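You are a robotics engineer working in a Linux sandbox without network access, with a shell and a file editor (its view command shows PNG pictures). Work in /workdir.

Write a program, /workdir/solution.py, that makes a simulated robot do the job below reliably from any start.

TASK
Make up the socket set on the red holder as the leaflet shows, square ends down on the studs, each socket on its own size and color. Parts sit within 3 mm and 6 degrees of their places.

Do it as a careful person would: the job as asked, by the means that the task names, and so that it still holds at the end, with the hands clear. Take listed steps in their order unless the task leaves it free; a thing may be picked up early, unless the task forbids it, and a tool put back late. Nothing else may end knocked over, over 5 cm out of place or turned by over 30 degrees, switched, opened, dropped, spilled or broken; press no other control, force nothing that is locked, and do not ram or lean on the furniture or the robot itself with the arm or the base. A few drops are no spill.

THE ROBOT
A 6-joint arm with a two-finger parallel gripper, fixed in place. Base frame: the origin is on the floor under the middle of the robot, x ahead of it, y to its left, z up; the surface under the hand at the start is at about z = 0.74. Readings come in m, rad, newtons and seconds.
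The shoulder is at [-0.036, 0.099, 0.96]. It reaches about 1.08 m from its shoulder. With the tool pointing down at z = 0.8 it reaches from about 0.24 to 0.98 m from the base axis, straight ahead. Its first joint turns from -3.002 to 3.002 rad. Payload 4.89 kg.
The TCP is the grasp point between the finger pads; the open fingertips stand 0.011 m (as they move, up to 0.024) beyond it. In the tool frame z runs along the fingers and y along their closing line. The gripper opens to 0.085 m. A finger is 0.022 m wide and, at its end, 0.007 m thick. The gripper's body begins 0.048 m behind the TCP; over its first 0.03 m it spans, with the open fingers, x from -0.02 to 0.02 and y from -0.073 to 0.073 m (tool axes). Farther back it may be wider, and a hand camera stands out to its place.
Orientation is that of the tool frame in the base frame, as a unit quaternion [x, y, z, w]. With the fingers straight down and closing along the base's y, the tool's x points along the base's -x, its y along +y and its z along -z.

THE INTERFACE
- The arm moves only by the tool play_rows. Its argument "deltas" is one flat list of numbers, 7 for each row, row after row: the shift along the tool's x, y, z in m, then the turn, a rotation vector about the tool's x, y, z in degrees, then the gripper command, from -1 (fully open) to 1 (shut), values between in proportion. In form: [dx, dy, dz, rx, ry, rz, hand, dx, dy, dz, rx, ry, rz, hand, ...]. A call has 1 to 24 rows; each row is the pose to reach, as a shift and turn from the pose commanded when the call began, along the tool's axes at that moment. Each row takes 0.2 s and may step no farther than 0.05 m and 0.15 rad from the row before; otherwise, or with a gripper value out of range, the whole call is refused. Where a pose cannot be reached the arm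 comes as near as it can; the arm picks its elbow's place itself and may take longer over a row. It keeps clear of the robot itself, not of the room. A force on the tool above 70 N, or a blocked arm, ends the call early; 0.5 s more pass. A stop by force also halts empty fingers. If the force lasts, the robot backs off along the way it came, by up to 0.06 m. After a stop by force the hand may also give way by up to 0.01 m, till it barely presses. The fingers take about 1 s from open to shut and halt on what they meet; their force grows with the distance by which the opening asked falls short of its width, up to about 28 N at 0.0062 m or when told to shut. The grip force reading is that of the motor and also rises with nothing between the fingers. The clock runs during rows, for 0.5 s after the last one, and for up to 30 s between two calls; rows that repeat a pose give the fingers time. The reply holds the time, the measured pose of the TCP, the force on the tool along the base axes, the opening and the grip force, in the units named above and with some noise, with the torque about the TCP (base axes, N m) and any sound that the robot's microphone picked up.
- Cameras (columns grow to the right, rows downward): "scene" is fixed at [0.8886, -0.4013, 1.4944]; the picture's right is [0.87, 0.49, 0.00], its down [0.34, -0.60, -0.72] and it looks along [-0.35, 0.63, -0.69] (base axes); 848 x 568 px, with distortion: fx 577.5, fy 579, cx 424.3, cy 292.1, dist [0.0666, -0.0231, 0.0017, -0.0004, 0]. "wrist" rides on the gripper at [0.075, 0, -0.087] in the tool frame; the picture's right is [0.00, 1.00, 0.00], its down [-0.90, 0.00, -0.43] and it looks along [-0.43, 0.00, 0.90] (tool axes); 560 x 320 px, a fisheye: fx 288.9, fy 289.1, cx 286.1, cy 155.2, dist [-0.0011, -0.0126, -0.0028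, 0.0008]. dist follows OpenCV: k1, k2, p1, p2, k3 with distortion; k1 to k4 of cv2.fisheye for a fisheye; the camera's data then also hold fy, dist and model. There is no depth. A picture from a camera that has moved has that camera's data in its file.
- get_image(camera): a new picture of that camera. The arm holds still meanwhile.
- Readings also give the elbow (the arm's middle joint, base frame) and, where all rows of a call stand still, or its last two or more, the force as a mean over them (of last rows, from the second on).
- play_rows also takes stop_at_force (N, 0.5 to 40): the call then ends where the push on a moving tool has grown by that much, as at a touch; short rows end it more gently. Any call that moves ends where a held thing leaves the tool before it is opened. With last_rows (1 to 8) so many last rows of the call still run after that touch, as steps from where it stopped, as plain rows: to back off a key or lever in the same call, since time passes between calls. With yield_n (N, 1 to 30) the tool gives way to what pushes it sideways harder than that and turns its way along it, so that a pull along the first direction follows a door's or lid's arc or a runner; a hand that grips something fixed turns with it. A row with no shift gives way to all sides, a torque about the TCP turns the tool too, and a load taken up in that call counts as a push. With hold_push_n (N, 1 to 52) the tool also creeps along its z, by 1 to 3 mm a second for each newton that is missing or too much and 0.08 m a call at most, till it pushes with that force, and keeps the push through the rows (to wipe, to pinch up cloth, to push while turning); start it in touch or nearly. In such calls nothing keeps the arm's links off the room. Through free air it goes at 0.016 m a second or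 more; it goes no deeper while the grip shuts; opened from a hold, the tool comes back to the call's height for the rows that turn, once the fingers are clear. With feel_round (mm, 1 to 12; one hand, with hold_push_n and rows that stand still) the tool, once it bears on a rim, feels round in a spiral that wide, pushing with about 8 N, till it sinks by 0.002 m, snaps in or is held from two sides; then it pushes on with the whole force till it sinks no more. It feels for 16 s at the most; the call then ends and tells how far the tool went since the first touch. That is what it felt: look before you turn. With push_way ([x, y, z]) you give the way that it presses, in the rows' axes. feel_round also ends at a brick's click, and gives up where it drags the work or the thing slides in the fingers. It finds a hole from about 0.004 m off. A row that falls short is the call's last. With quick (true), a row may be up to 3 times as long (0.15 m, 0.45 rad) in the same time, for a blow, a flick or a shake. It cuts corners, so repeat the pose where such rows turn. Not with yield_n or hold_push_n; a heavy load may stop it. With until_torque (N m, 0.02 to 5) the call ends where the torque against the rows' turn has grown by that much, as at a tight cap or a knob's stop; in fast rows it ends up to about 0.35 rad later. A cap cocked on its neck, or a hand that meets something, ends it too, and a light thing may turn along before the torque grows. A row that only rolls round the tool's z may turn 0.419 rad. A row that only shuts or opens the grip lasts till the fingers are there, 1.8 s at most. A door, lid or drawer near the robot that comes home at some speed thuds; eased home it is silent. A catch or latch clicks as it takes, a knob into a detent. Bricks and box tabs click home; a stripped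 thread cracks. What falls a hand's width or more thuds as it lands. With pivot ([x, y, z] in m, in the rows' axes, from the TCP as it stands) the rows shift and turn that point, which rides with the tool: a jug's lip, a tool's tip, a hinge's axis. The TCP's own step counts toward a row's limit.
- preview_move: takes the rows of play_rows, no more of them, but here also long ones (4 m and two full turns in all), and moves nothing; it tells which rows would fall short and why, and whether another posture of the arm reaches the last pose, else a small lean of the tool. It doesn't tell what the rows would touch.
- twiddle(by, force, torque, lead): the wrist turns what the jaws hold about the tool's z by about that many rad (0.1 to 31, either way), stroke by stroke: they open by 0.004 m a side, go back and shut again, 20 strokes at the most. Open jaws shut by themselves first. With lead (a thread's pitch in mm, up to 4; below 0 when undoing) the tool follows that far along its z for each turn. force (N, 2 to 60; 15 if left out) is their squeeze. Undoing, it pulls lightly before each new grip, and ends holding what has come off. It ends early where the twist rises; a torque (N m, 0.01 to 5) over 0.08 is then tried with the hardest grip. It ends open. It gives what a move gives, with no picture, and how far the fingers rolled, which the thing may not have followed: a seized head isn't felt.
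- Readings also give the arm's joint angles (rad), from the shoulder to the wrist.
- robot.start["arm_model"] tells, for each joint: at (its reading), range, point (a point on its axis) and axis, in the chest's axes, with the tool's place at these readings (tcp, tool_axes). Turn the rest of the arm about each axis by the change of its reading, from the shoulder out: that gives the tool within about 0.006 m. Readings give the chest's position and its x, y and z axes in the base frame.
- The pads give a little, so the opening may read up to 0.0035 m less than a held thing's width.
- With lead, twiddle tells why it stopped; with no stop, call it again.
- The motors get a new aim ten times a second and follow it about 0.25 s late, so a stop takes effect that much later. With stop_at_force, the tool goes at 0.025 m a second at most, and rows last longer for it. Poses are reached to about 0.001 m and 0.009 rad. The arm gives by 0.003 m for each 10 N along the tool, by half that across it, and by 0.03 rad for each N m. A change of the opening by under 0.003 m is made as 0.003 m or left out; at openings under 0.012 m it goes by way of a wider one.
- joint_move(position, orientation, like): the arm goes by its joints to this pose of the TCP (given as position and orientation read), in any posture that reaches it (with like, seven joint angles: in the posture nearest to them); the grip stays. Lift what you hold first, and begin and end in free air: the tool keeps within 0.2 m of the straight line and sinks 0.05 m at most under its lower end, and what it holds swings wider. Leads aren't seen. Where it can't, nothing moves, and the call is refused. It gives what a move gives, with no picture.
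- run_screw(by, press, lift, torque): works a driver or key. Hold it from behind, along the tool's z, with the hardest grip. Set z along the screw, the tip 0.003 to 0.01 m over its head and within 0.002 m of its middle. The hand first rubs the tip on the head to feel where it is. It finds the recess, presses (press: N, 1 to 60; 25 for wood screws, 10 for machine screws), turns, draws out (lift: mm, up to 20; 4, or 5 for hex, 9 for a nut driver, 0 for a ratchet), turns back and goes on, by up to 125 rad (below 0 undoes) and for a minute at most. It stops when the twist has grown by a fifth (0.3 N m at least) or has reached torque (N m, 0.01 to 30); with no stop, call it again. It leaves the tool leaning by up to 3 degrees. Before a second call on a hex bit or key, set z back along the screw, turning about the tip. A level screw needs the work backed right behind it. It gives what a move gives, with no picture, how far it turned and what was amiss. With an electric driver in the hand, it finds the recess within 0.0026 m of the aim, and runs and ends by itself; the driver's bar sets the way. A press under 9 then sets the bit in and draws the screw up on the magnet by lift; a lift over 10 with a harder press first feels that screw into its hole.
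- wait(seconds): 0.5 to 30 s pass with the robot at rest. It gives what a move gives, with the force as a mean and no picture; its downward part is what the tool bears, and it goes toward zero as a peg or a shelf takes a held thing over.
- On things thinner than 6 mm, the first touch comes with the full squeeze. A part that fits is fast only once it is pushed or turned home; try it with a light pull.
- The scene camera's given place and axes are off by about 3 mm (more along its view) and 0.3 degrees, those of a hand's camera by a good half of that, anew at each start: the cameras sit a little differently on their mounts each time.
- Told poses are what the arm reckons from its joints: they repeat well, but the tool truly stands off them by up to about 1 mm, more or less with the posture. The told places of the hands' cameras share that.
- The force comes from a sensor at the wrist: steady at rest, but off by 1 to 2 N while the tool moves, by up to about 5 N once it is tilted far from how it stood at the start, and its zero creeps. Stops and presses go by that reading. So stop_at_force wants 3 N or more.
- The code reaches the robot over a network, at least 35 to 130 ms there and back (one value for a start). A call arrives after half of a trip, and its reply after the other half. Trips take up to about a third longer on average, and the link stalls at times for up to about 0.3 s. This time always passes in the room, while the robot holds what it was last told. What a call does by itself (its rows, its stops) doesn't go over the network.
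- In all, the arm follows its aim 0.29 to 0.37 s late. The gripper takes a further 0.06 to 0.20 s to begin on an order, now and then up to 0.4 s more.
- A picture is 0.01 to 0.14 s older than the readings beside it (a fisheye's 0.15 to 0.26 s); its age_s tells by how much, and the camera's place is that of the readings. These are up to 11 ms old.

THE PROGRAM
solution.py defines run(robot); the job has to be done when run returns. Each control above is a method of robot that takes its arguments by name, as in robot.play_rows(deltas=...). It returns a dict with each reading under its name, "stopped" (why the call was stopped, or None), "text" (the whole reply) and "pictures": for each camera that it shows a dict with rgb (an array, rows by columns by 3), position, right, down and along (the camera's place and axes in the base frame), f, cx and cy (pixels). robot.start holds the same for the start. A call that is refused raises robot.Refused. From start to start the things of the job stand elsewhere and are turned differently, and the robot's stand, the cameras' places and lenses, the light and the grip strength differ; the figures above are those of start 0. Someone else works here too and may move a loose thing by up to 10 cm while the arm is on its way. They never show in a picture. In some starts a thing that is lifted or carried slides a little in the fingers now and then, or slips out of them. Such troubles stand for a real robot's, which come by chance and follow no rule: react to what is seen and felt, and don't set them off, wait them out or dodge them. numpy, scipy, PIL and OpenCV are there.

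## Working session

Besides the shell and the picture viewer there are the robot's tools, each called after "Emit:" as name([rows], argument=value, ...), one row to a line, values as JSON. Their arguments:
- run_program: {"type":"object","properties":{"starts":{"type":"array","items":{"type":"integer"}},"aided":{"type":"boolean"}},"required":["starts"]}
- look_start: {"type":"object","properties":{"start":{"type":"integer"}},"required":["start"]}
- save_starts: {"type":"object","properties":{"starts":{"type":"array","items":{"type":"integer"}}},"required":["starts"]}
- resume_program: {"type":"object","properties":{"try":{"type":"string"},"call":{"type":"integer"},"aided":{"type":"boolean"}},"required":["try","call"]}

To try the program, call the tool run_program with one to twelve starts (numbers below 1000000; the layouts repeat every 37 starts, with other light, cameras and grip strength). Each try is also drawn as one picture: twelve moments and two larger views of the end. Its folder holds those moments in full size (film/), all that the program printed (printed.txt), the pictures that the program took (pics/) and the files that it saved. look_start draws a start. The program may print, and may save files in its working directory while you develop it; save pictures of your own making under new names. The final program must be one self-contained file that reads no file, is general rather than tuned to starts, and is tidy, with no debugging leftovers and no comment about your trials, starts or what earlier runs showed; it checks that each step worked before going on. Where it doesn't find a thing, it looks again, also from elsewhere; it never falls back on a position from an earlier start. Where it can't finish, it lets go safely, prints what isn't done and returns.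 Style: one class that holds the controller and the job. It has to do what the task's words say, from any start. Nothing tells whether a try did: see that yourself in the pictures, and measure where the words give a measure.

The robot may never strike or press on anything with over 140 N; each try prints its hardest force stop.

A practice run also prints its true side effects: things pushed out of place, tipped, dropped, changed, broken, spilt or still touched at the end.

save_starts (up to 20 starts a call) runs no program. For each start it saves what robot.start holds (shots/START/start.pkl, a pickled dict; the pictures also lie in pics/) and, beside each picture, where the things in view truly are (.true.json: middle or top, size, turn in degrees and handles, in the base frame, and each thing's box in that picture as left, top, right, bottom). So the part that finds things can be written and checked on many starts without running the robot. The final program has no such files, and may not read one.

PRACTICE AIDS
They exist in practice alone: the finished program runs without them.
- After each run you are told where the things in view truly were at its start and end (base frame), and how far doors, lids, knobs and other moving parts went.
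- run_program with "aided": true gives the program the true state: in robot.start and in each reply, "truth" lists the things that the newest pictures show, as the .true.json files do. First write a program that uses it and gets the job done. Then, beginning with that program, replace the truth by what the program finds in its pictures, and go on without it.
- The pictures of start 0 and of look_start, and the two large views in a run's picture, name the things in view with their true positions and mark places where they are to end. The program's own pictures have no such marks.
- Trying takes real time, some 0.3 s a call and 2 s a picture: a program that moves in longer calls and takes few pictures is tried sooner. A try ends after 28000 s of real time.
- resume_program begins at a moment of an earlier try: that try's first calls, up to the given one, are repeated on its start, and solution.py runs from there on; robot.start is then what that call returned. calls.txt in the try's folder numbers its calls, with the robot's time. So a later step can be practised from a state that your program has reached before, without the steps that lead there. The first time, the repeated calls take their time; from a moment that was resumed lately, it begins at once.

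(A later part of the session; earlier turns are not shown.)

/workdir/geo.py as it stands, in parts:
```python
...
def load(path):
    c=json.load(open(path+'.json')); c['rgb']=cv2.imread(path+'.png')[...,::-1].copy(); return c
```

View /workdir/v/a.png

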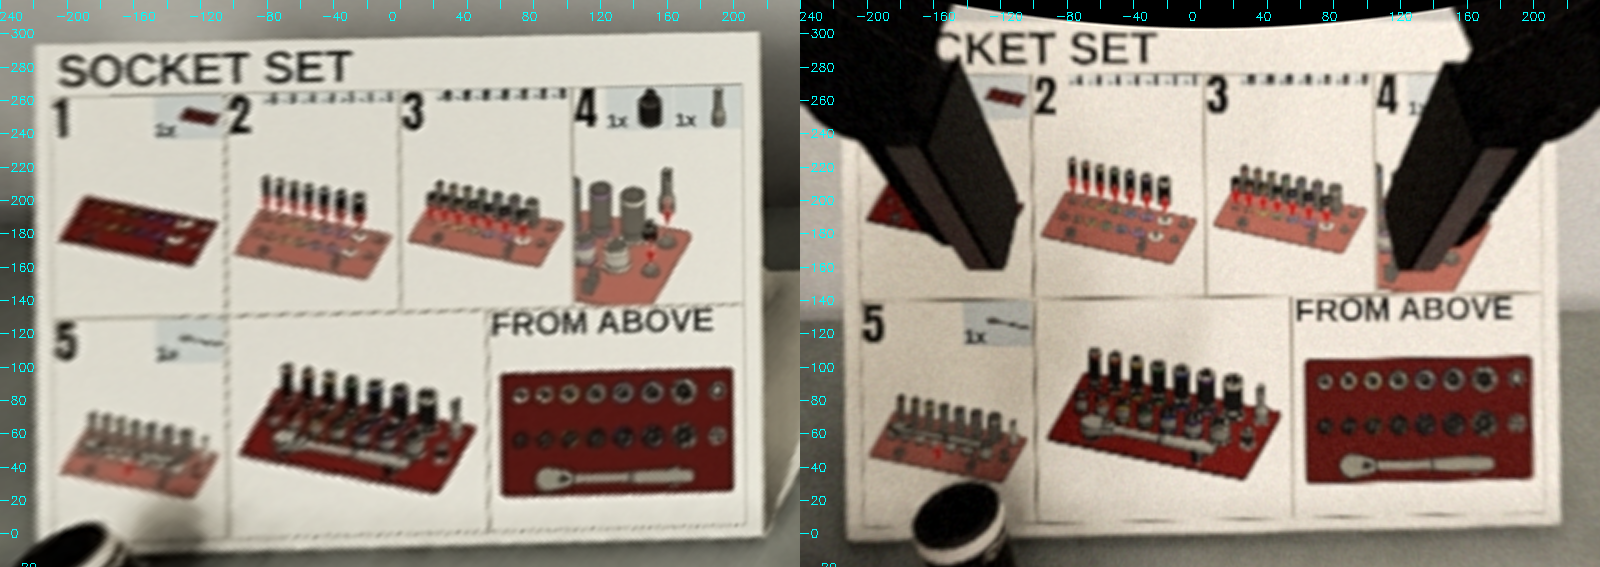

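View /workdir/v/b.png

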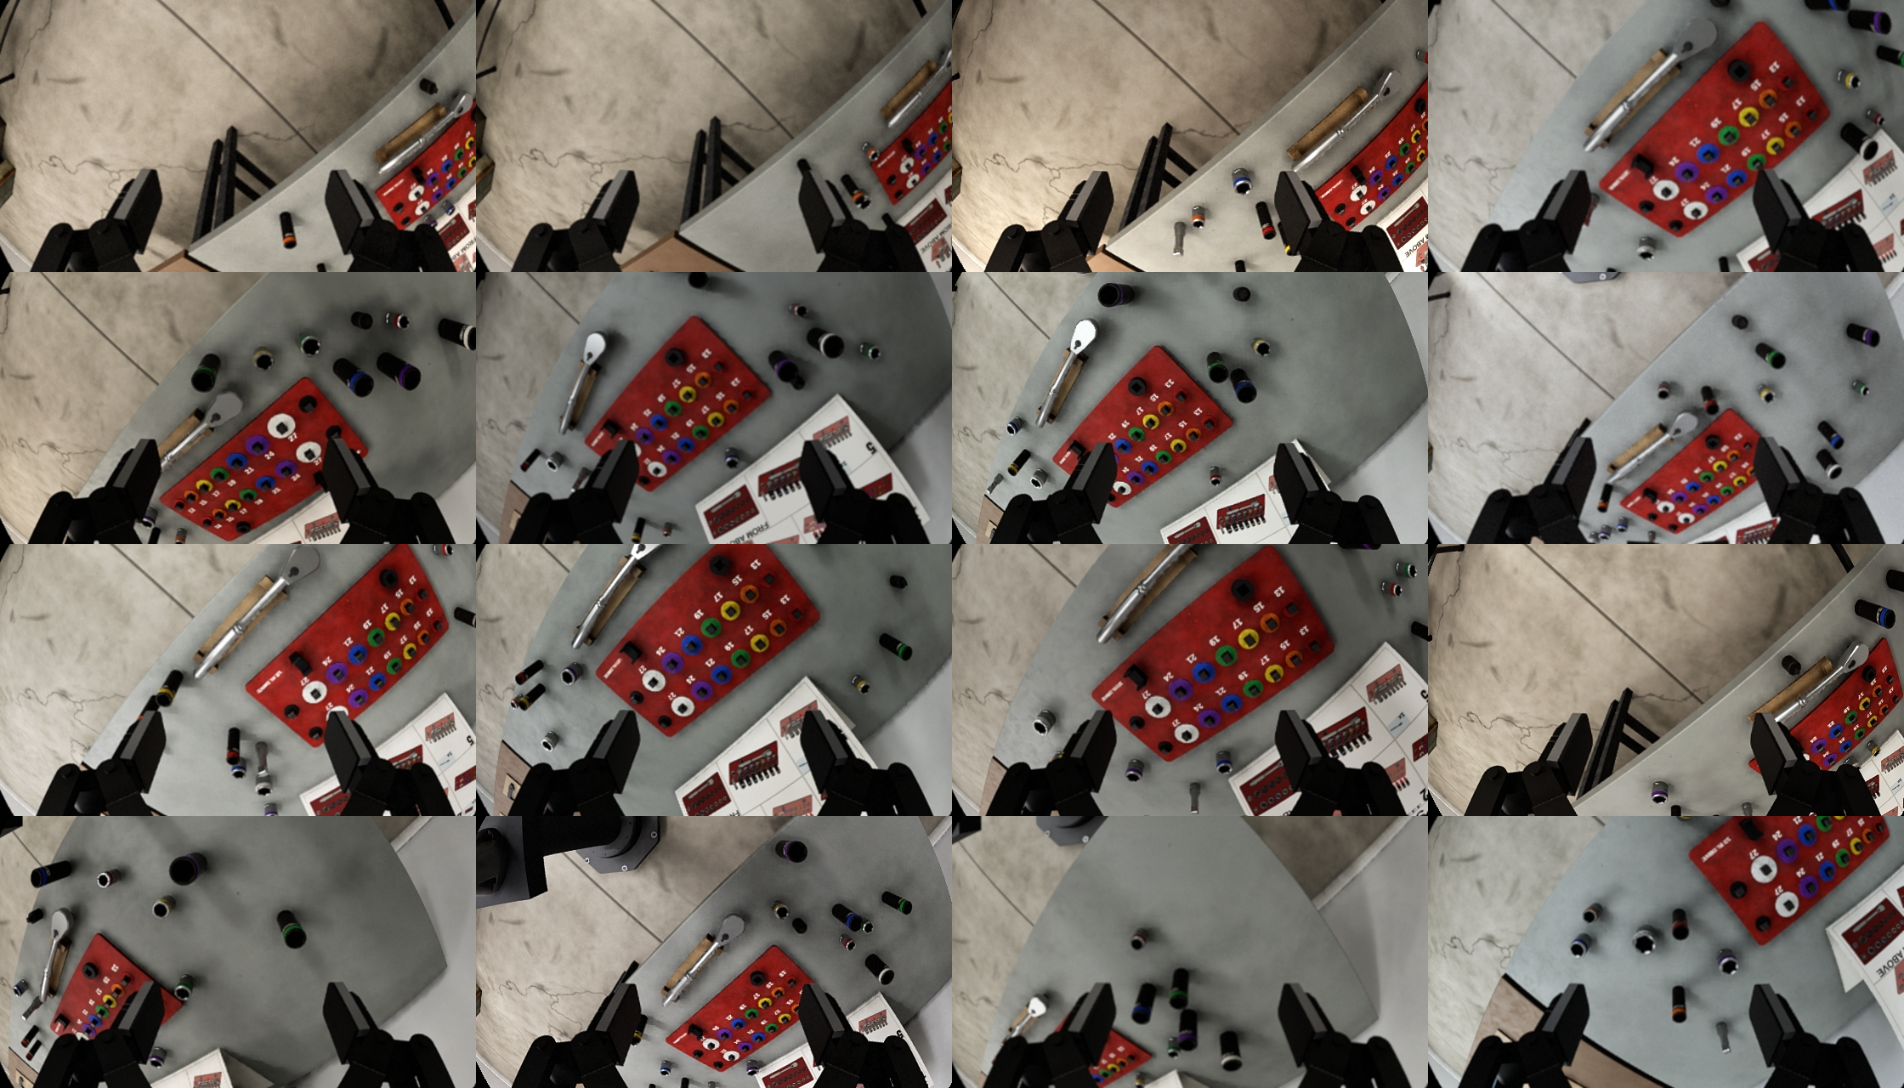

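```bash
cd /workdir; ls; cat geo.py; cat dev.py; cat ortho.py; cat mont.py
```

```text
__pycache__
ba.pkl
ba.py
ba2.py
ba3.py
dev.py
geo.py
m1.py
m2.py
m3.py
mont.py
ortho.py
pics
runs
shots
solution.py
start0
v
import numpy as np, cv2, json
from scipy.spatial.transform import Rotation as Rot
def axes(c): return np.array([c['right'],c['down'],c['along']],float)
def project(c,P):
    P=np.asarray(P,float); q=(P-np.array(c['position']))@axes(c).T
    k=list(c['dist']); x,y,z=q[...,0],q[...,1],q[...,2]
    if c['model']=='fisheye':
        r=np.hypot(x,y)+1e-12; t=np.arctan2(r,z); t2=t*t
        s=t*(1+t2*(k[0]+t2*(k[1]+t2*(k[2]+t2*k[3]))))/r
        u,v=x*s,y*s
    else:
        x,y=x/z,y/z; r2=x*x+y*y; s=1+r2*(k[0]+r2*(k[1]+r2*k[4]))
        u=x*s+2*k[2]*x*y+k[3]*(r2+2*x*x); v=y*s+k[2]*(r2+2*y*y)+2*k[3]*x*y
    return np.stack([c['f']*u+c['cx'],c['fy']*v+c['cy']],-1)
def ray(c,uv):
    uv=np.asarray(uv,float); K=np.array([[c['f'],0,c['cx']],[0,c['fy'],c['cy']],[0,0,1]])
    p=uv.reshape(-1,1,2)
    n=(cv2.fisheye.undistortPoints(p,K,np.array(c['dist'],float)) if c['model']=='fisheye' else cv2.undistortPoints(p,K,np.array(c['dist'],float))).reshape(-1,2)
    d=np.c_[n,np.ones(len(n))]@axes(c)
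    return (d/np.linalg.norm(d,axis=1,keepdims=True)).reshape(uv.shape[:-1]+(3,))
def onplane(c,uv,z):
    d=ray(c,uv); o=np.array(c['position']); return o+d*((z-o[2])/d[...,2])[...,None]
def load(path):
    c=json.load(open(path+'.json')); c['rgb']=cv2.imread(path+'.png')[...,::-1].copy(); return c
import numpy as np, cv2, json, pickle
from scipy.spatial.transform import Rotation as Rot
def down(yaw):
    "tool pointing down, camera looking towards yaw (deg)"
    return Rot.from_euler('z',yaw,degrees=True)*Rot.from_quat([0,1,0,0])
CAM=np.array([0.075,0,-0.087])
class Dev:
    def __init__(s,robot):
        s.r=robot; s.last=robot.start; s.p=np.array(s.last['position']); s.R=Rot.from_quat(s.last['orientation']); s.g=-1; s.n=0; s.verbose=True
        if s.last['gripper_width']<0.08: s.g=1
    def show(s,tag=''):
        l=s.last
        print(tag,'t',l['time_s'],'p',l['position'],'err',np.round((np.array(l['position'])-s.p)*1e3,1),'rot',np.round((Rot.from_quat(l['orientation'])*s.R.inv()).as_rotvec(degrees=True),2),'F',l['contact_force'],'T',l['wrist_torque'],'w',l['gripper_width'],l['grip_force'],l['stopped'],list(l.get('pictures',{})))
    def rows(s,poses,**kw):
        d=[]
        for p,R,g in poses:
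            d+=list(s.R.inv().apply(p-s.p))+list((s.R.inv()*R).as_rotvec(degrees=True))+[g]
        s.last=s.r.play_rows(deltas=[float(x) for x in d],**kw)
        s.p,s.R,s.g=np.array(poses[-1][0]),poses[-1][1],poses[-1][2]
        if s.verbose: s.show()
        if s.last['stopped'] or kw:
            print('   TEXT',s.last['text'].replace('\n',' | '))
            s.p=np.array(s.last['position'])
        return s.last
    def move(s,p=None,R=None,g=None,step=0.045,hold=1,**kw):
        p=s.p if p is None else np.array(p,float); R=s.R if R is None else R; g=s.g if g is None else g
        rv=(s.R.inv()*R).as_rotvec()
        n=int(max(1,np.ceil(np.linalg.norm(p-s.p)/step),np.ceil(np.linalg.norm(rv)/0.14)))
        P=[(s.p+(p-s.p)*i/n,s.R*Rot.from_rotvec(rv*i/n),g) for i in range(1,n+1)]
        P+=[P[-1]]*hold
        for i in range(0,len(P),20):
            s.rows(P[i:i+20],**kw)
            if s.last['stopped']: break
        return s.last
    def pic(s,name,cam='wrist'):
        r=s.r.get_image(camera=cam); c=r['pictures'][cam]
        cv2.imwrite(name+'.png',c['rgb'][...,::-1])
        j={k:(np.asarray(v).tolist()) for k,v in c.items() if k!='rgb'}; j['tcp']=r.get('position'); j['quat']=r.get('orientation'); j['truth']=r.get('truth')
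        json.dump(j,open(name+'.json','w')); return c
    def view(s,target,dist,yaw,tilt):
        "camera axis tilted by tilt deg from straight down, towards yaw"
        R=Rot.from_euler('z',yaw,degrees=True)*Rot.from_euler('y',-(tilt-25.4),degrees=True)*Rot.from_quat([0,1,0,0])
        a=R.apply([-0.429,0,0.903]); return np.array(target)-a*dist-R.apply(CAM),R
def arm(p,R):
    M=R.as_matrix(); W=np.array(p)-0.242*M[:,2]-[0.06,0,0.96]
    q1=np.arctan2(W[1],W[0])-np.arcsin(0.127/np.hypot(W[0],W[1])); n=np.array([-np.sin(q1),np.cos(q1),0])
    a=np.cross(n,M[:,2]); a/=np.linalg.norm(a)
    return np.linalg.norm(W+0.1*a-0.127*n), np.arctan2(np.cross(a,M[:,0])@M[:,2],a@M[:,0]), q1
def pose(yaw,tilt=0):
    return Rot.from_euler('z',yaw,degrees=True)*Rot.from_euler('y',-tilt,degrees=True)*Rot.from_quat([0,1,0,0])
def go(d,p,yaw,tilt=0,g=None,hold=1):
    "move with unwrapped yaw"
    p=np.array(p,float); r,q6,q1=arm(p,pose(yaw,tilt))
    if r>0.812 or abs(q6)>2.9: print('UNREACHABLE',p,yaw,tilt,r,q6); return False
    yaw=np.degrees(q1)+(yaw-np.degrees(q1)+180)%360-180
    y0,t0=getattr(d,'yt',(0,0)); g=d.g if g is None else g
    n=int(max(1,np.ceil(np.linalg.norm(p-d.p)/0.045),np.ceil(np.hypot(yaw-y0,tilt-t0)/8)))
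    P=[(d.p+(p-d.p)*i/n,pose(y0+(yaw-y0)*i/n,t0+(tilt-t0)*i/n),g) for i in range(1,n+1)]; P+=[P[-1]]*hold
    for i in range(0,len(P),18):
        d.rows(P[i:i+18])
    d.yt=(yaw,tilt)
    if np.linalg.norm(d.last['position']-p)>0.012: d.show('OFF'); raise RuntimeError
    return True
def look(d,name,t,dist,yaw,ctilt,safe=None):
    p,R=d.view(t,dist,yaw,ctilt); r,q6,q1=arm(p,R)
    if r>0.812 or abs(q6)>2.9: print('skip',name); return
    if safe: 
        go(d,[d.p[0],d.p[1],max(safe,d.p[2])],*getattr(d,'yt',(0,0))); go(d,[p[0],p[1],max(safe,p[2])],yaw,ctilt-25.4)
    go(d,p,yaw,ctilt-25.4); return d.pic(name)
from geo import project, axes
from scipy.optimize import least_squares
SX=np.array([-152.0,-114.1,-74.8,-33.8,9.4,55.55,105.55,157.95])*1e-3
NUM=np.array([[x,y+dy] for y in (64,-8) for x,dy in zip((-151.41,-113.75,-75.14,-33.39,8.78,55.6,104.93),(-29.15,-29.03,-28.58,-29.02,-29.3,-29.15,-28.64))])*1e-3
D0=np.r_[np.array([0.5,0.19,1.51])*1e-3,np.radians([0.075,0.02,0.128])]
def corr(c,d):
    c=dict(c); A=axes(c); c['position']=np.array(c['position'])+d[:3]@A
    A=Rot.from_rotvec(d[3:6]).as_matrix().T@A; c['right'],c['down'],c['along']=A; return c
def W(h,P):
    a=h[3]; P=np.asarray(P); return np.stack([h[0]+P[...,0]*np.cos(a)-P[...,1]*np.sin(a),h[1]+P[...,0]*np.sin(a)+P[...,1]*np.cos(a),h[2]+(P[...,2] if P.shape[-1]==3 else 0*P[...,0])],-1)
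def numerals(c,h,N=NUM):
    out=[]
    gx,gy=np.meshgrid(np.arange(-48,49)*0.00025,np.arange(-28,29)*0.00025)
    for i,n in enumerate(N):
        q=n.copy()
        for it in range(3):
            uv=project(c,W(h,np.stack([q[0]+gx,q[1]+gy],-1))).astype(np.float32)
            p=cv2.remap(c['rgb'],uv[...,0],uv[...,1],cv2.INTER_CUBIC).astype(float)
            g=p[...,1]; lo,hi=np.percentile(g,[30,95])
            w=np.clip((g-lo)/(hi-lo+1e-6)-0.2,0,1)
            q=q+[(w*gx).sum()/(w.sum()+1e-9),(w*gy).sum()/(w.sum()+1e-9)]
        b=np.concatenate([p[0],p[-1],p[:,0],p[:,-1]]); red=(b[:,0]>1.8*b[:,1]+10).mean()
        if red>0.96 and hi-lo>40 and np.linalg.norm(q-n)<0.005: out.append((i,project(c,W(h,q))))
    return out
def fit_holder(c,h):
    o=numerals(c,h); I=[i for i,_ in o]; U=np.array([u for _,u in o])
    s=least_squares(lambda x:(project(c,W(x,NUM[I]))-U).ravel()/0.15,h,loss='soft_l1',x_scale=1e-3)
    print('holder',len(o),np.round(s.x[:3]*1e3,2),np.degrees(s.x[3]).round(2),'rms',np.sqrt(np.mean(s.fun**2))*.15); return s.x
def settle(d,p,yaw,tilt=0):
    go(d,p,yaw,tilt,hold=2)
    for k in range(2):
        e=np.array(p)-d.last['position']
        if np.linalg.norm(e[:2])<0.00015: break
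        d.rows([(d.p+e,d.R,d.g)]*3)
    print('settled',np.round((np.array(d.last['position'])-p)*1e3,2),(Rot.from_quat(d.last['orientation'])*d.R.inv()).as_rotvec(degrees=True).round(2))
def grip(d,g):
    d.rows([(d.p,d.R,g)]*2)
def G(w): return 1-2*w/0.0852
def truth(d,name):
    r=d.r.get_image(camera='scene'); print([(t['centre'],t['yaw'],t['tilt']) for t in r['truth'] if t['name'] in (name,'socket holder')])
from geo import *
def ortho(c,centre,yaw,z,xr,yr,res):
    xs=np.arange(xr[0],xr[1],res); ys=np.arange(yr[1],yr[0],-res)
    X,Y=np.meshgrid(xs,ys); a=np.radians(yaw)
    P=np.stack([centre[0]+X*np.cos(a)-Y*np.sin(a),centre[1]+X*np.sin(a)+Y*np.cos(a),X*0+z],-1)
    uv=project(c,P).astype(np.float32)
    return cv2.remap(c['rgb'],uv[...,0],uv[...,1],cv2.INTER_CUBIC)
def grid(im,xr,yr,res,step=0.01):
    im=im.copy()
    for x in np.arange(np.ceil(xr[0]/step)*step,xr[1],step):
        u=int(round((x-xr[0])/res)); cv2.line(im,(u,0),(u,8),(0,255,255),1); 
        if round(x/step)%2==0: cv2.putText(im,str(int(round(x*1e3))),(u-12,20),0,0.4,(0,255,255))
    for y in np.arange(np.ceil(yr[0]/step)*step,yr[1],step):
        v=int(round((yr[1]-y)/res)); cv2.line(im,(0,v),(8,v),(0,255,255),1); cv2.putText(im,str(int(round(y*1e3))),(10,v+4),0,0.4,(0,255,255))
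    return im
import sys,cv2,numpy as np
# mont.py out cols scale files...
out,cols,sc=sys.argv[1],int(sys.argv[2]),float(sys.argv[3])
ims=[cv2.resize(cv2.imread(f),None,fx=sc,fy=sc,interpolation=cv2.INTER_CUBIC) for f in sys.argv[4:]]
while len(ims)%cols: ims.append(ims[0]*0)
cv2.imwrite(out,np.vstack([np.hstack(ims[i:i+cols]) for i in range(0,len(ims),cols)]))
```

View /workdir/start0/pics/000_scene.png

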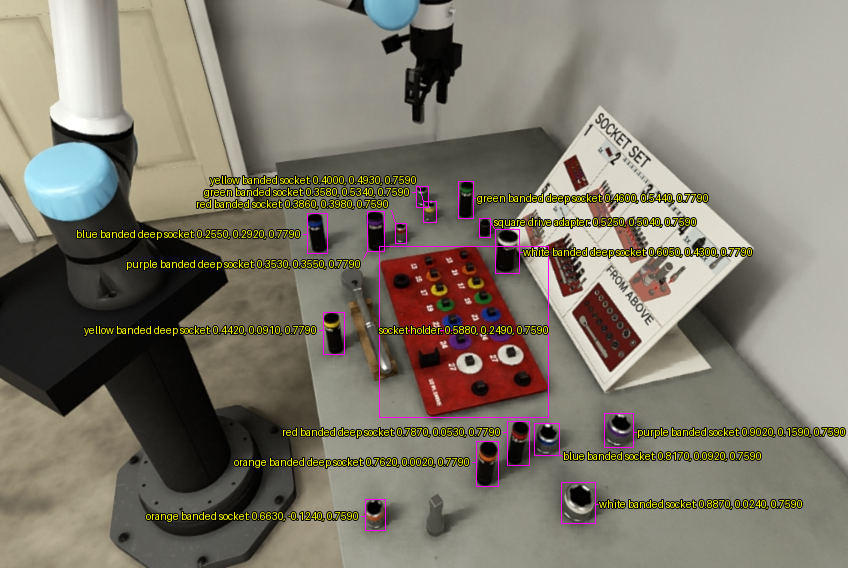

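View /workdir/start0/pics/000_wrist.png

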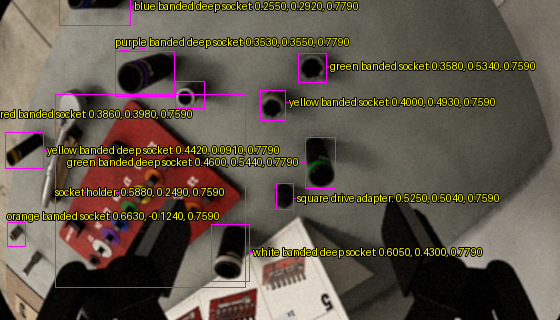

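```bash
cd /workdir; ls runs; ls runs/004_start0 runs/005_start0 runs/006_start0 runs/007_start0 | tr '\n' ' '; python mont.py v/a.png 3 1 runs/006_start0/bar0.png runs/006_start0/od0.png runs/006_start0/os0.png runs/006_start0/bd0.png runs/006_start0/gs0.png runs/006_start0/ad0.png runs/007_start0/held0.png runs/007_start0/hover.png runs/006_start0/r4.png; python -c "
import pickle
s=pickle.load(open('shots/0/start.pkl','rb'))
print(s.keys()); print(s['arm_model']); print(s['text'])"
```

```text
002_start1
004_start0
005_start0
006_start0
007_start0
008_start0
009_start0
010_start0
runs/004_start0: bar-8.json bar-8.png bar25.json bar25.png calls.txt film film.png holder.json holder.png holder0.json holder0.png holder1.json holder1.png holder2.json holder2.png leaf.json leaf.png leaf0.json leaf0.png leaf1.json leaf1.png leaf2.json leaf2.png leaf3.json leaf3.png leaf4.json leaf4.png leaf5.json leaf5.png orange-8.json orange-8.png orange25.json orange25.png pics printed.txt ratchet.json ratchet.png reddeep-8.json reddeep-8.png reddeep25.json reddeep25.png solution.py white-8.json white-8.png white25.json white25.png  runs/005_start0: calls.txt film film.png g_back.json g_back.png g_front0.json g_front0.png g_front1.json g_front1.png g_front2.json g_front2.png g_front3.json g_front3.png g_side.json g_side.png g_w0.json g_w0.png g_w1.json g_w1.png g_w2.json g_w2.png g_w3.json g_w3.png h0.json h0.png h1.json h1.png h10.json h10.png h11.json h11.png h12.json h12.png h13.json h13.png h14.json h14.png h2.json h2.png h3.json h3.png h4.json h4.png h5.json h5.png h6.json h6.png h7.json h7.png h8.json h8.png h9.json h9.png hs0.json hs0.png hs1.json hs1.png hs2.json hs2.png pics printed.txt r0.json r0.png r1.json r1.png r2.json r2.png solution.py  runs/006_start0: ad1.json ad1.png ad2.json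 ad2.png ad3.json ad3.png ad4.json ad4.png ad5.json ad5.png bar0.json bar0.png bar1.json bar1.png bar2.json bar2.png bar3.json bar3.png bar4.json bar4.png bd1.json bd1.png bd2.json bd2.png bd3.json bd3.png bd4.json bd4.png bd5.json bd5.png calls.txt film film.png gs0.json gs0.png gs1.json gs1.png gs2.json gs2.png gs3.json gs3.png gs4.json gs4.png gs5.json gs5.png hb.json hb.png hc.json hc.png od0.json od0.png od1.json od1.png od2.json od2.png od3.json od3.png od4.json od4.png od5.json od5.png os0.json os0.png os1.json os1.png os2.json os2.png os3.json os3.png os4.json os4.png pics printed.txt r4.json r4.png r5.json r5.png r6.json r6.png solution.py  runs/007_start0: calls.txt film film.png held0.json held0.png held1.json held1.png hover.json hover.png pics printed.txt solution.py touch.json touch.png dict_keys(['stopped', 'text', 'time_s', 'position', 'orientation', 'contact_force', 'wrist_torque', 'gripper_width', 'grip_force', 'joint angles', 'elbow', 'chest position', 'chest axes', 'pictures', 'arm_model'])
{'at': [0.76934, 0.29426, 0.0, 1.63677, 1.93086, 1.57045, 0.76899], 'range': [[-2.96706, 2.96706], [-1.65806, 1.95477], [0.0, 0.0], [0.03491, 2.86234], [-1.15192, 4.76475], [-2.96706, 2.96706], [-3.05433, 3.05433]], 'point': [[0.06, 0.0, 0.0], [-0.036, 0.0991, 0.0], [-0.036, 0.0991, 0.0], [0.1437, 0.0908, 0.4067], [0.4072, 0.346, 0.2686], [0.3188, 0.4372, 0.2686], [0.3906, 0.5068, 0.1686]], 'axis': [[0.0, 0.0, 1.0], [-0.6957, 0.7184, 0.0], [0.0, 0.0, 0.0], [-0.6957, 0.7184, 0.0], [0.6957, -0.7184, 0.0], [-0.7184, -0.6957, 0.0001], [-0.0003, 0.0001, -1.0]], 'slides': [False, False, False, False, False, False, False], 'tcp': [0.3906, 0.5068, 0.0265], 'tool_axes': [[-1.0, -0.0003, 0.0003], [-0.0003, 1.0, 0.0001], [-0.0003, 0.0001, -1.0]]}
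time_s: 0.0
position: [0.3903, 0.5068, 0.9867]
orientation: [0.0, 1.0, 0.0, 0.0]
contact_force: [0.0, 0.0, 0.0]
wrist_torque: [0.0, 0.0, 0.0]
gripper_width: 0.0852
grip_force: 0.0
joint angles: [0.77, 0.295, 0.0, 1.637, 1.93, 1.571, 0.77]
elbow: [0.1442, 0.0911, 1.3668]
chest position: [0.0002, -0.0, 0.96]
chest axes: [[1.0, 0.0002, 0.0], [-0.0002, 1.0, 0.0], [0.0, 0.0, 1.0]][ WARN:0@0.025] global loadsave.cpp:275 findDecoder imread_('runs/006_start0/bd0.png'): can't open/read file: check file path/integrity
Traceback (most recent call last):
  File "/workdir/mont.py", line 4, in <module>
    ims=[cv2.resize(cv2.imread(f),None,fx=sc,fy=sc,interpolation=cv2.INTER_CUBIC) for f in sys.argv[4:]]
         ~~~~~~~~~~^^^^^^^^^^^^^^^^^^^^^^^^^^^^^^^^^^^^^^^^^^^^^^^^^^^^^^^^^^^^^^
cv2.error: OpenCV(4.12.0) /io/opencv/modules/imgproc/src/resize.cpp:4208: error: (-215:Assertion failed) !ssize.empty() in function 'resize'
```

View /workdir/v/a.png

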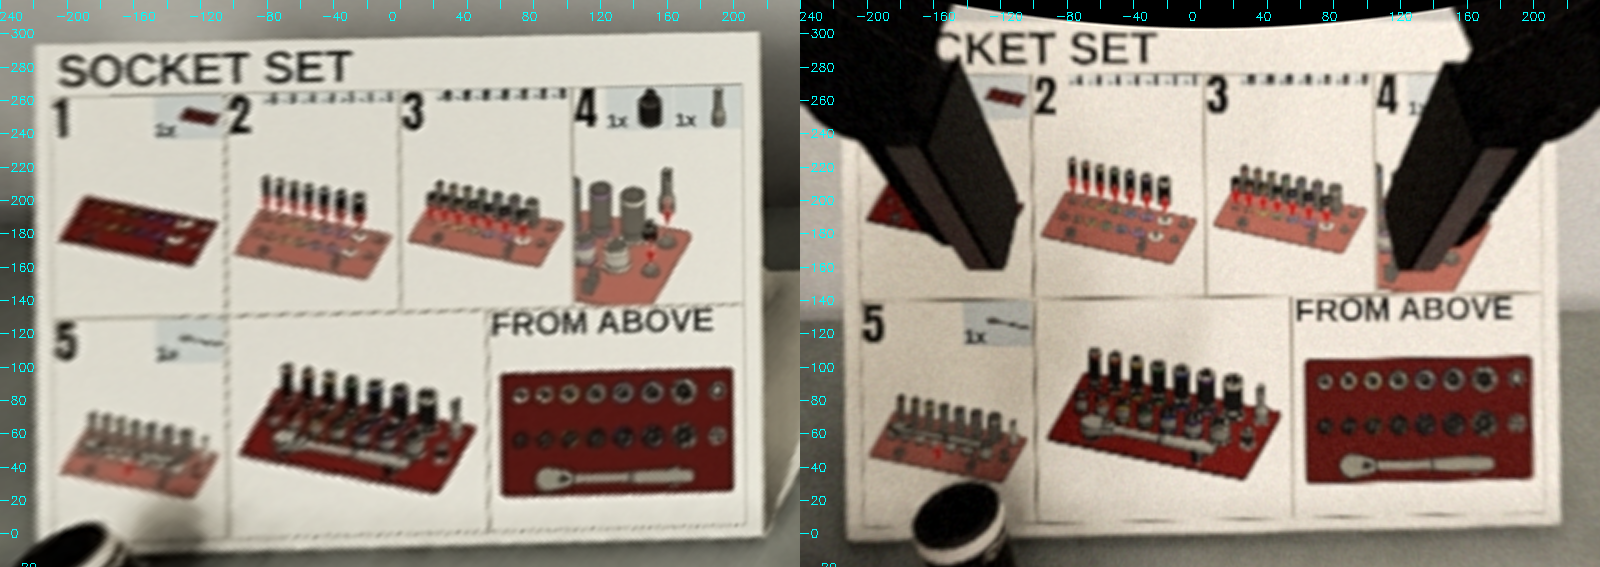

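```bash
cd /workdir; python mont.py v/a.png 3 1 runs/006_start0/bar0.png runs/006_start0/od0.png runs/006_start0/os0.png runs/006_start0/bd1.png runs/006_start0/gs0.png runs/006_start0/ad1.png runs/007_start0/held0.png runs/007_start0/hover.png runs/006_start0/r4.png; python mont.py v/b.png 2 1 shots/3/pics/000_scene.png shots/6/pics/000_scene.png shots/12/pics/000_scene.png shots/17/pics/000_scene.png
```

```text
(no output)
```

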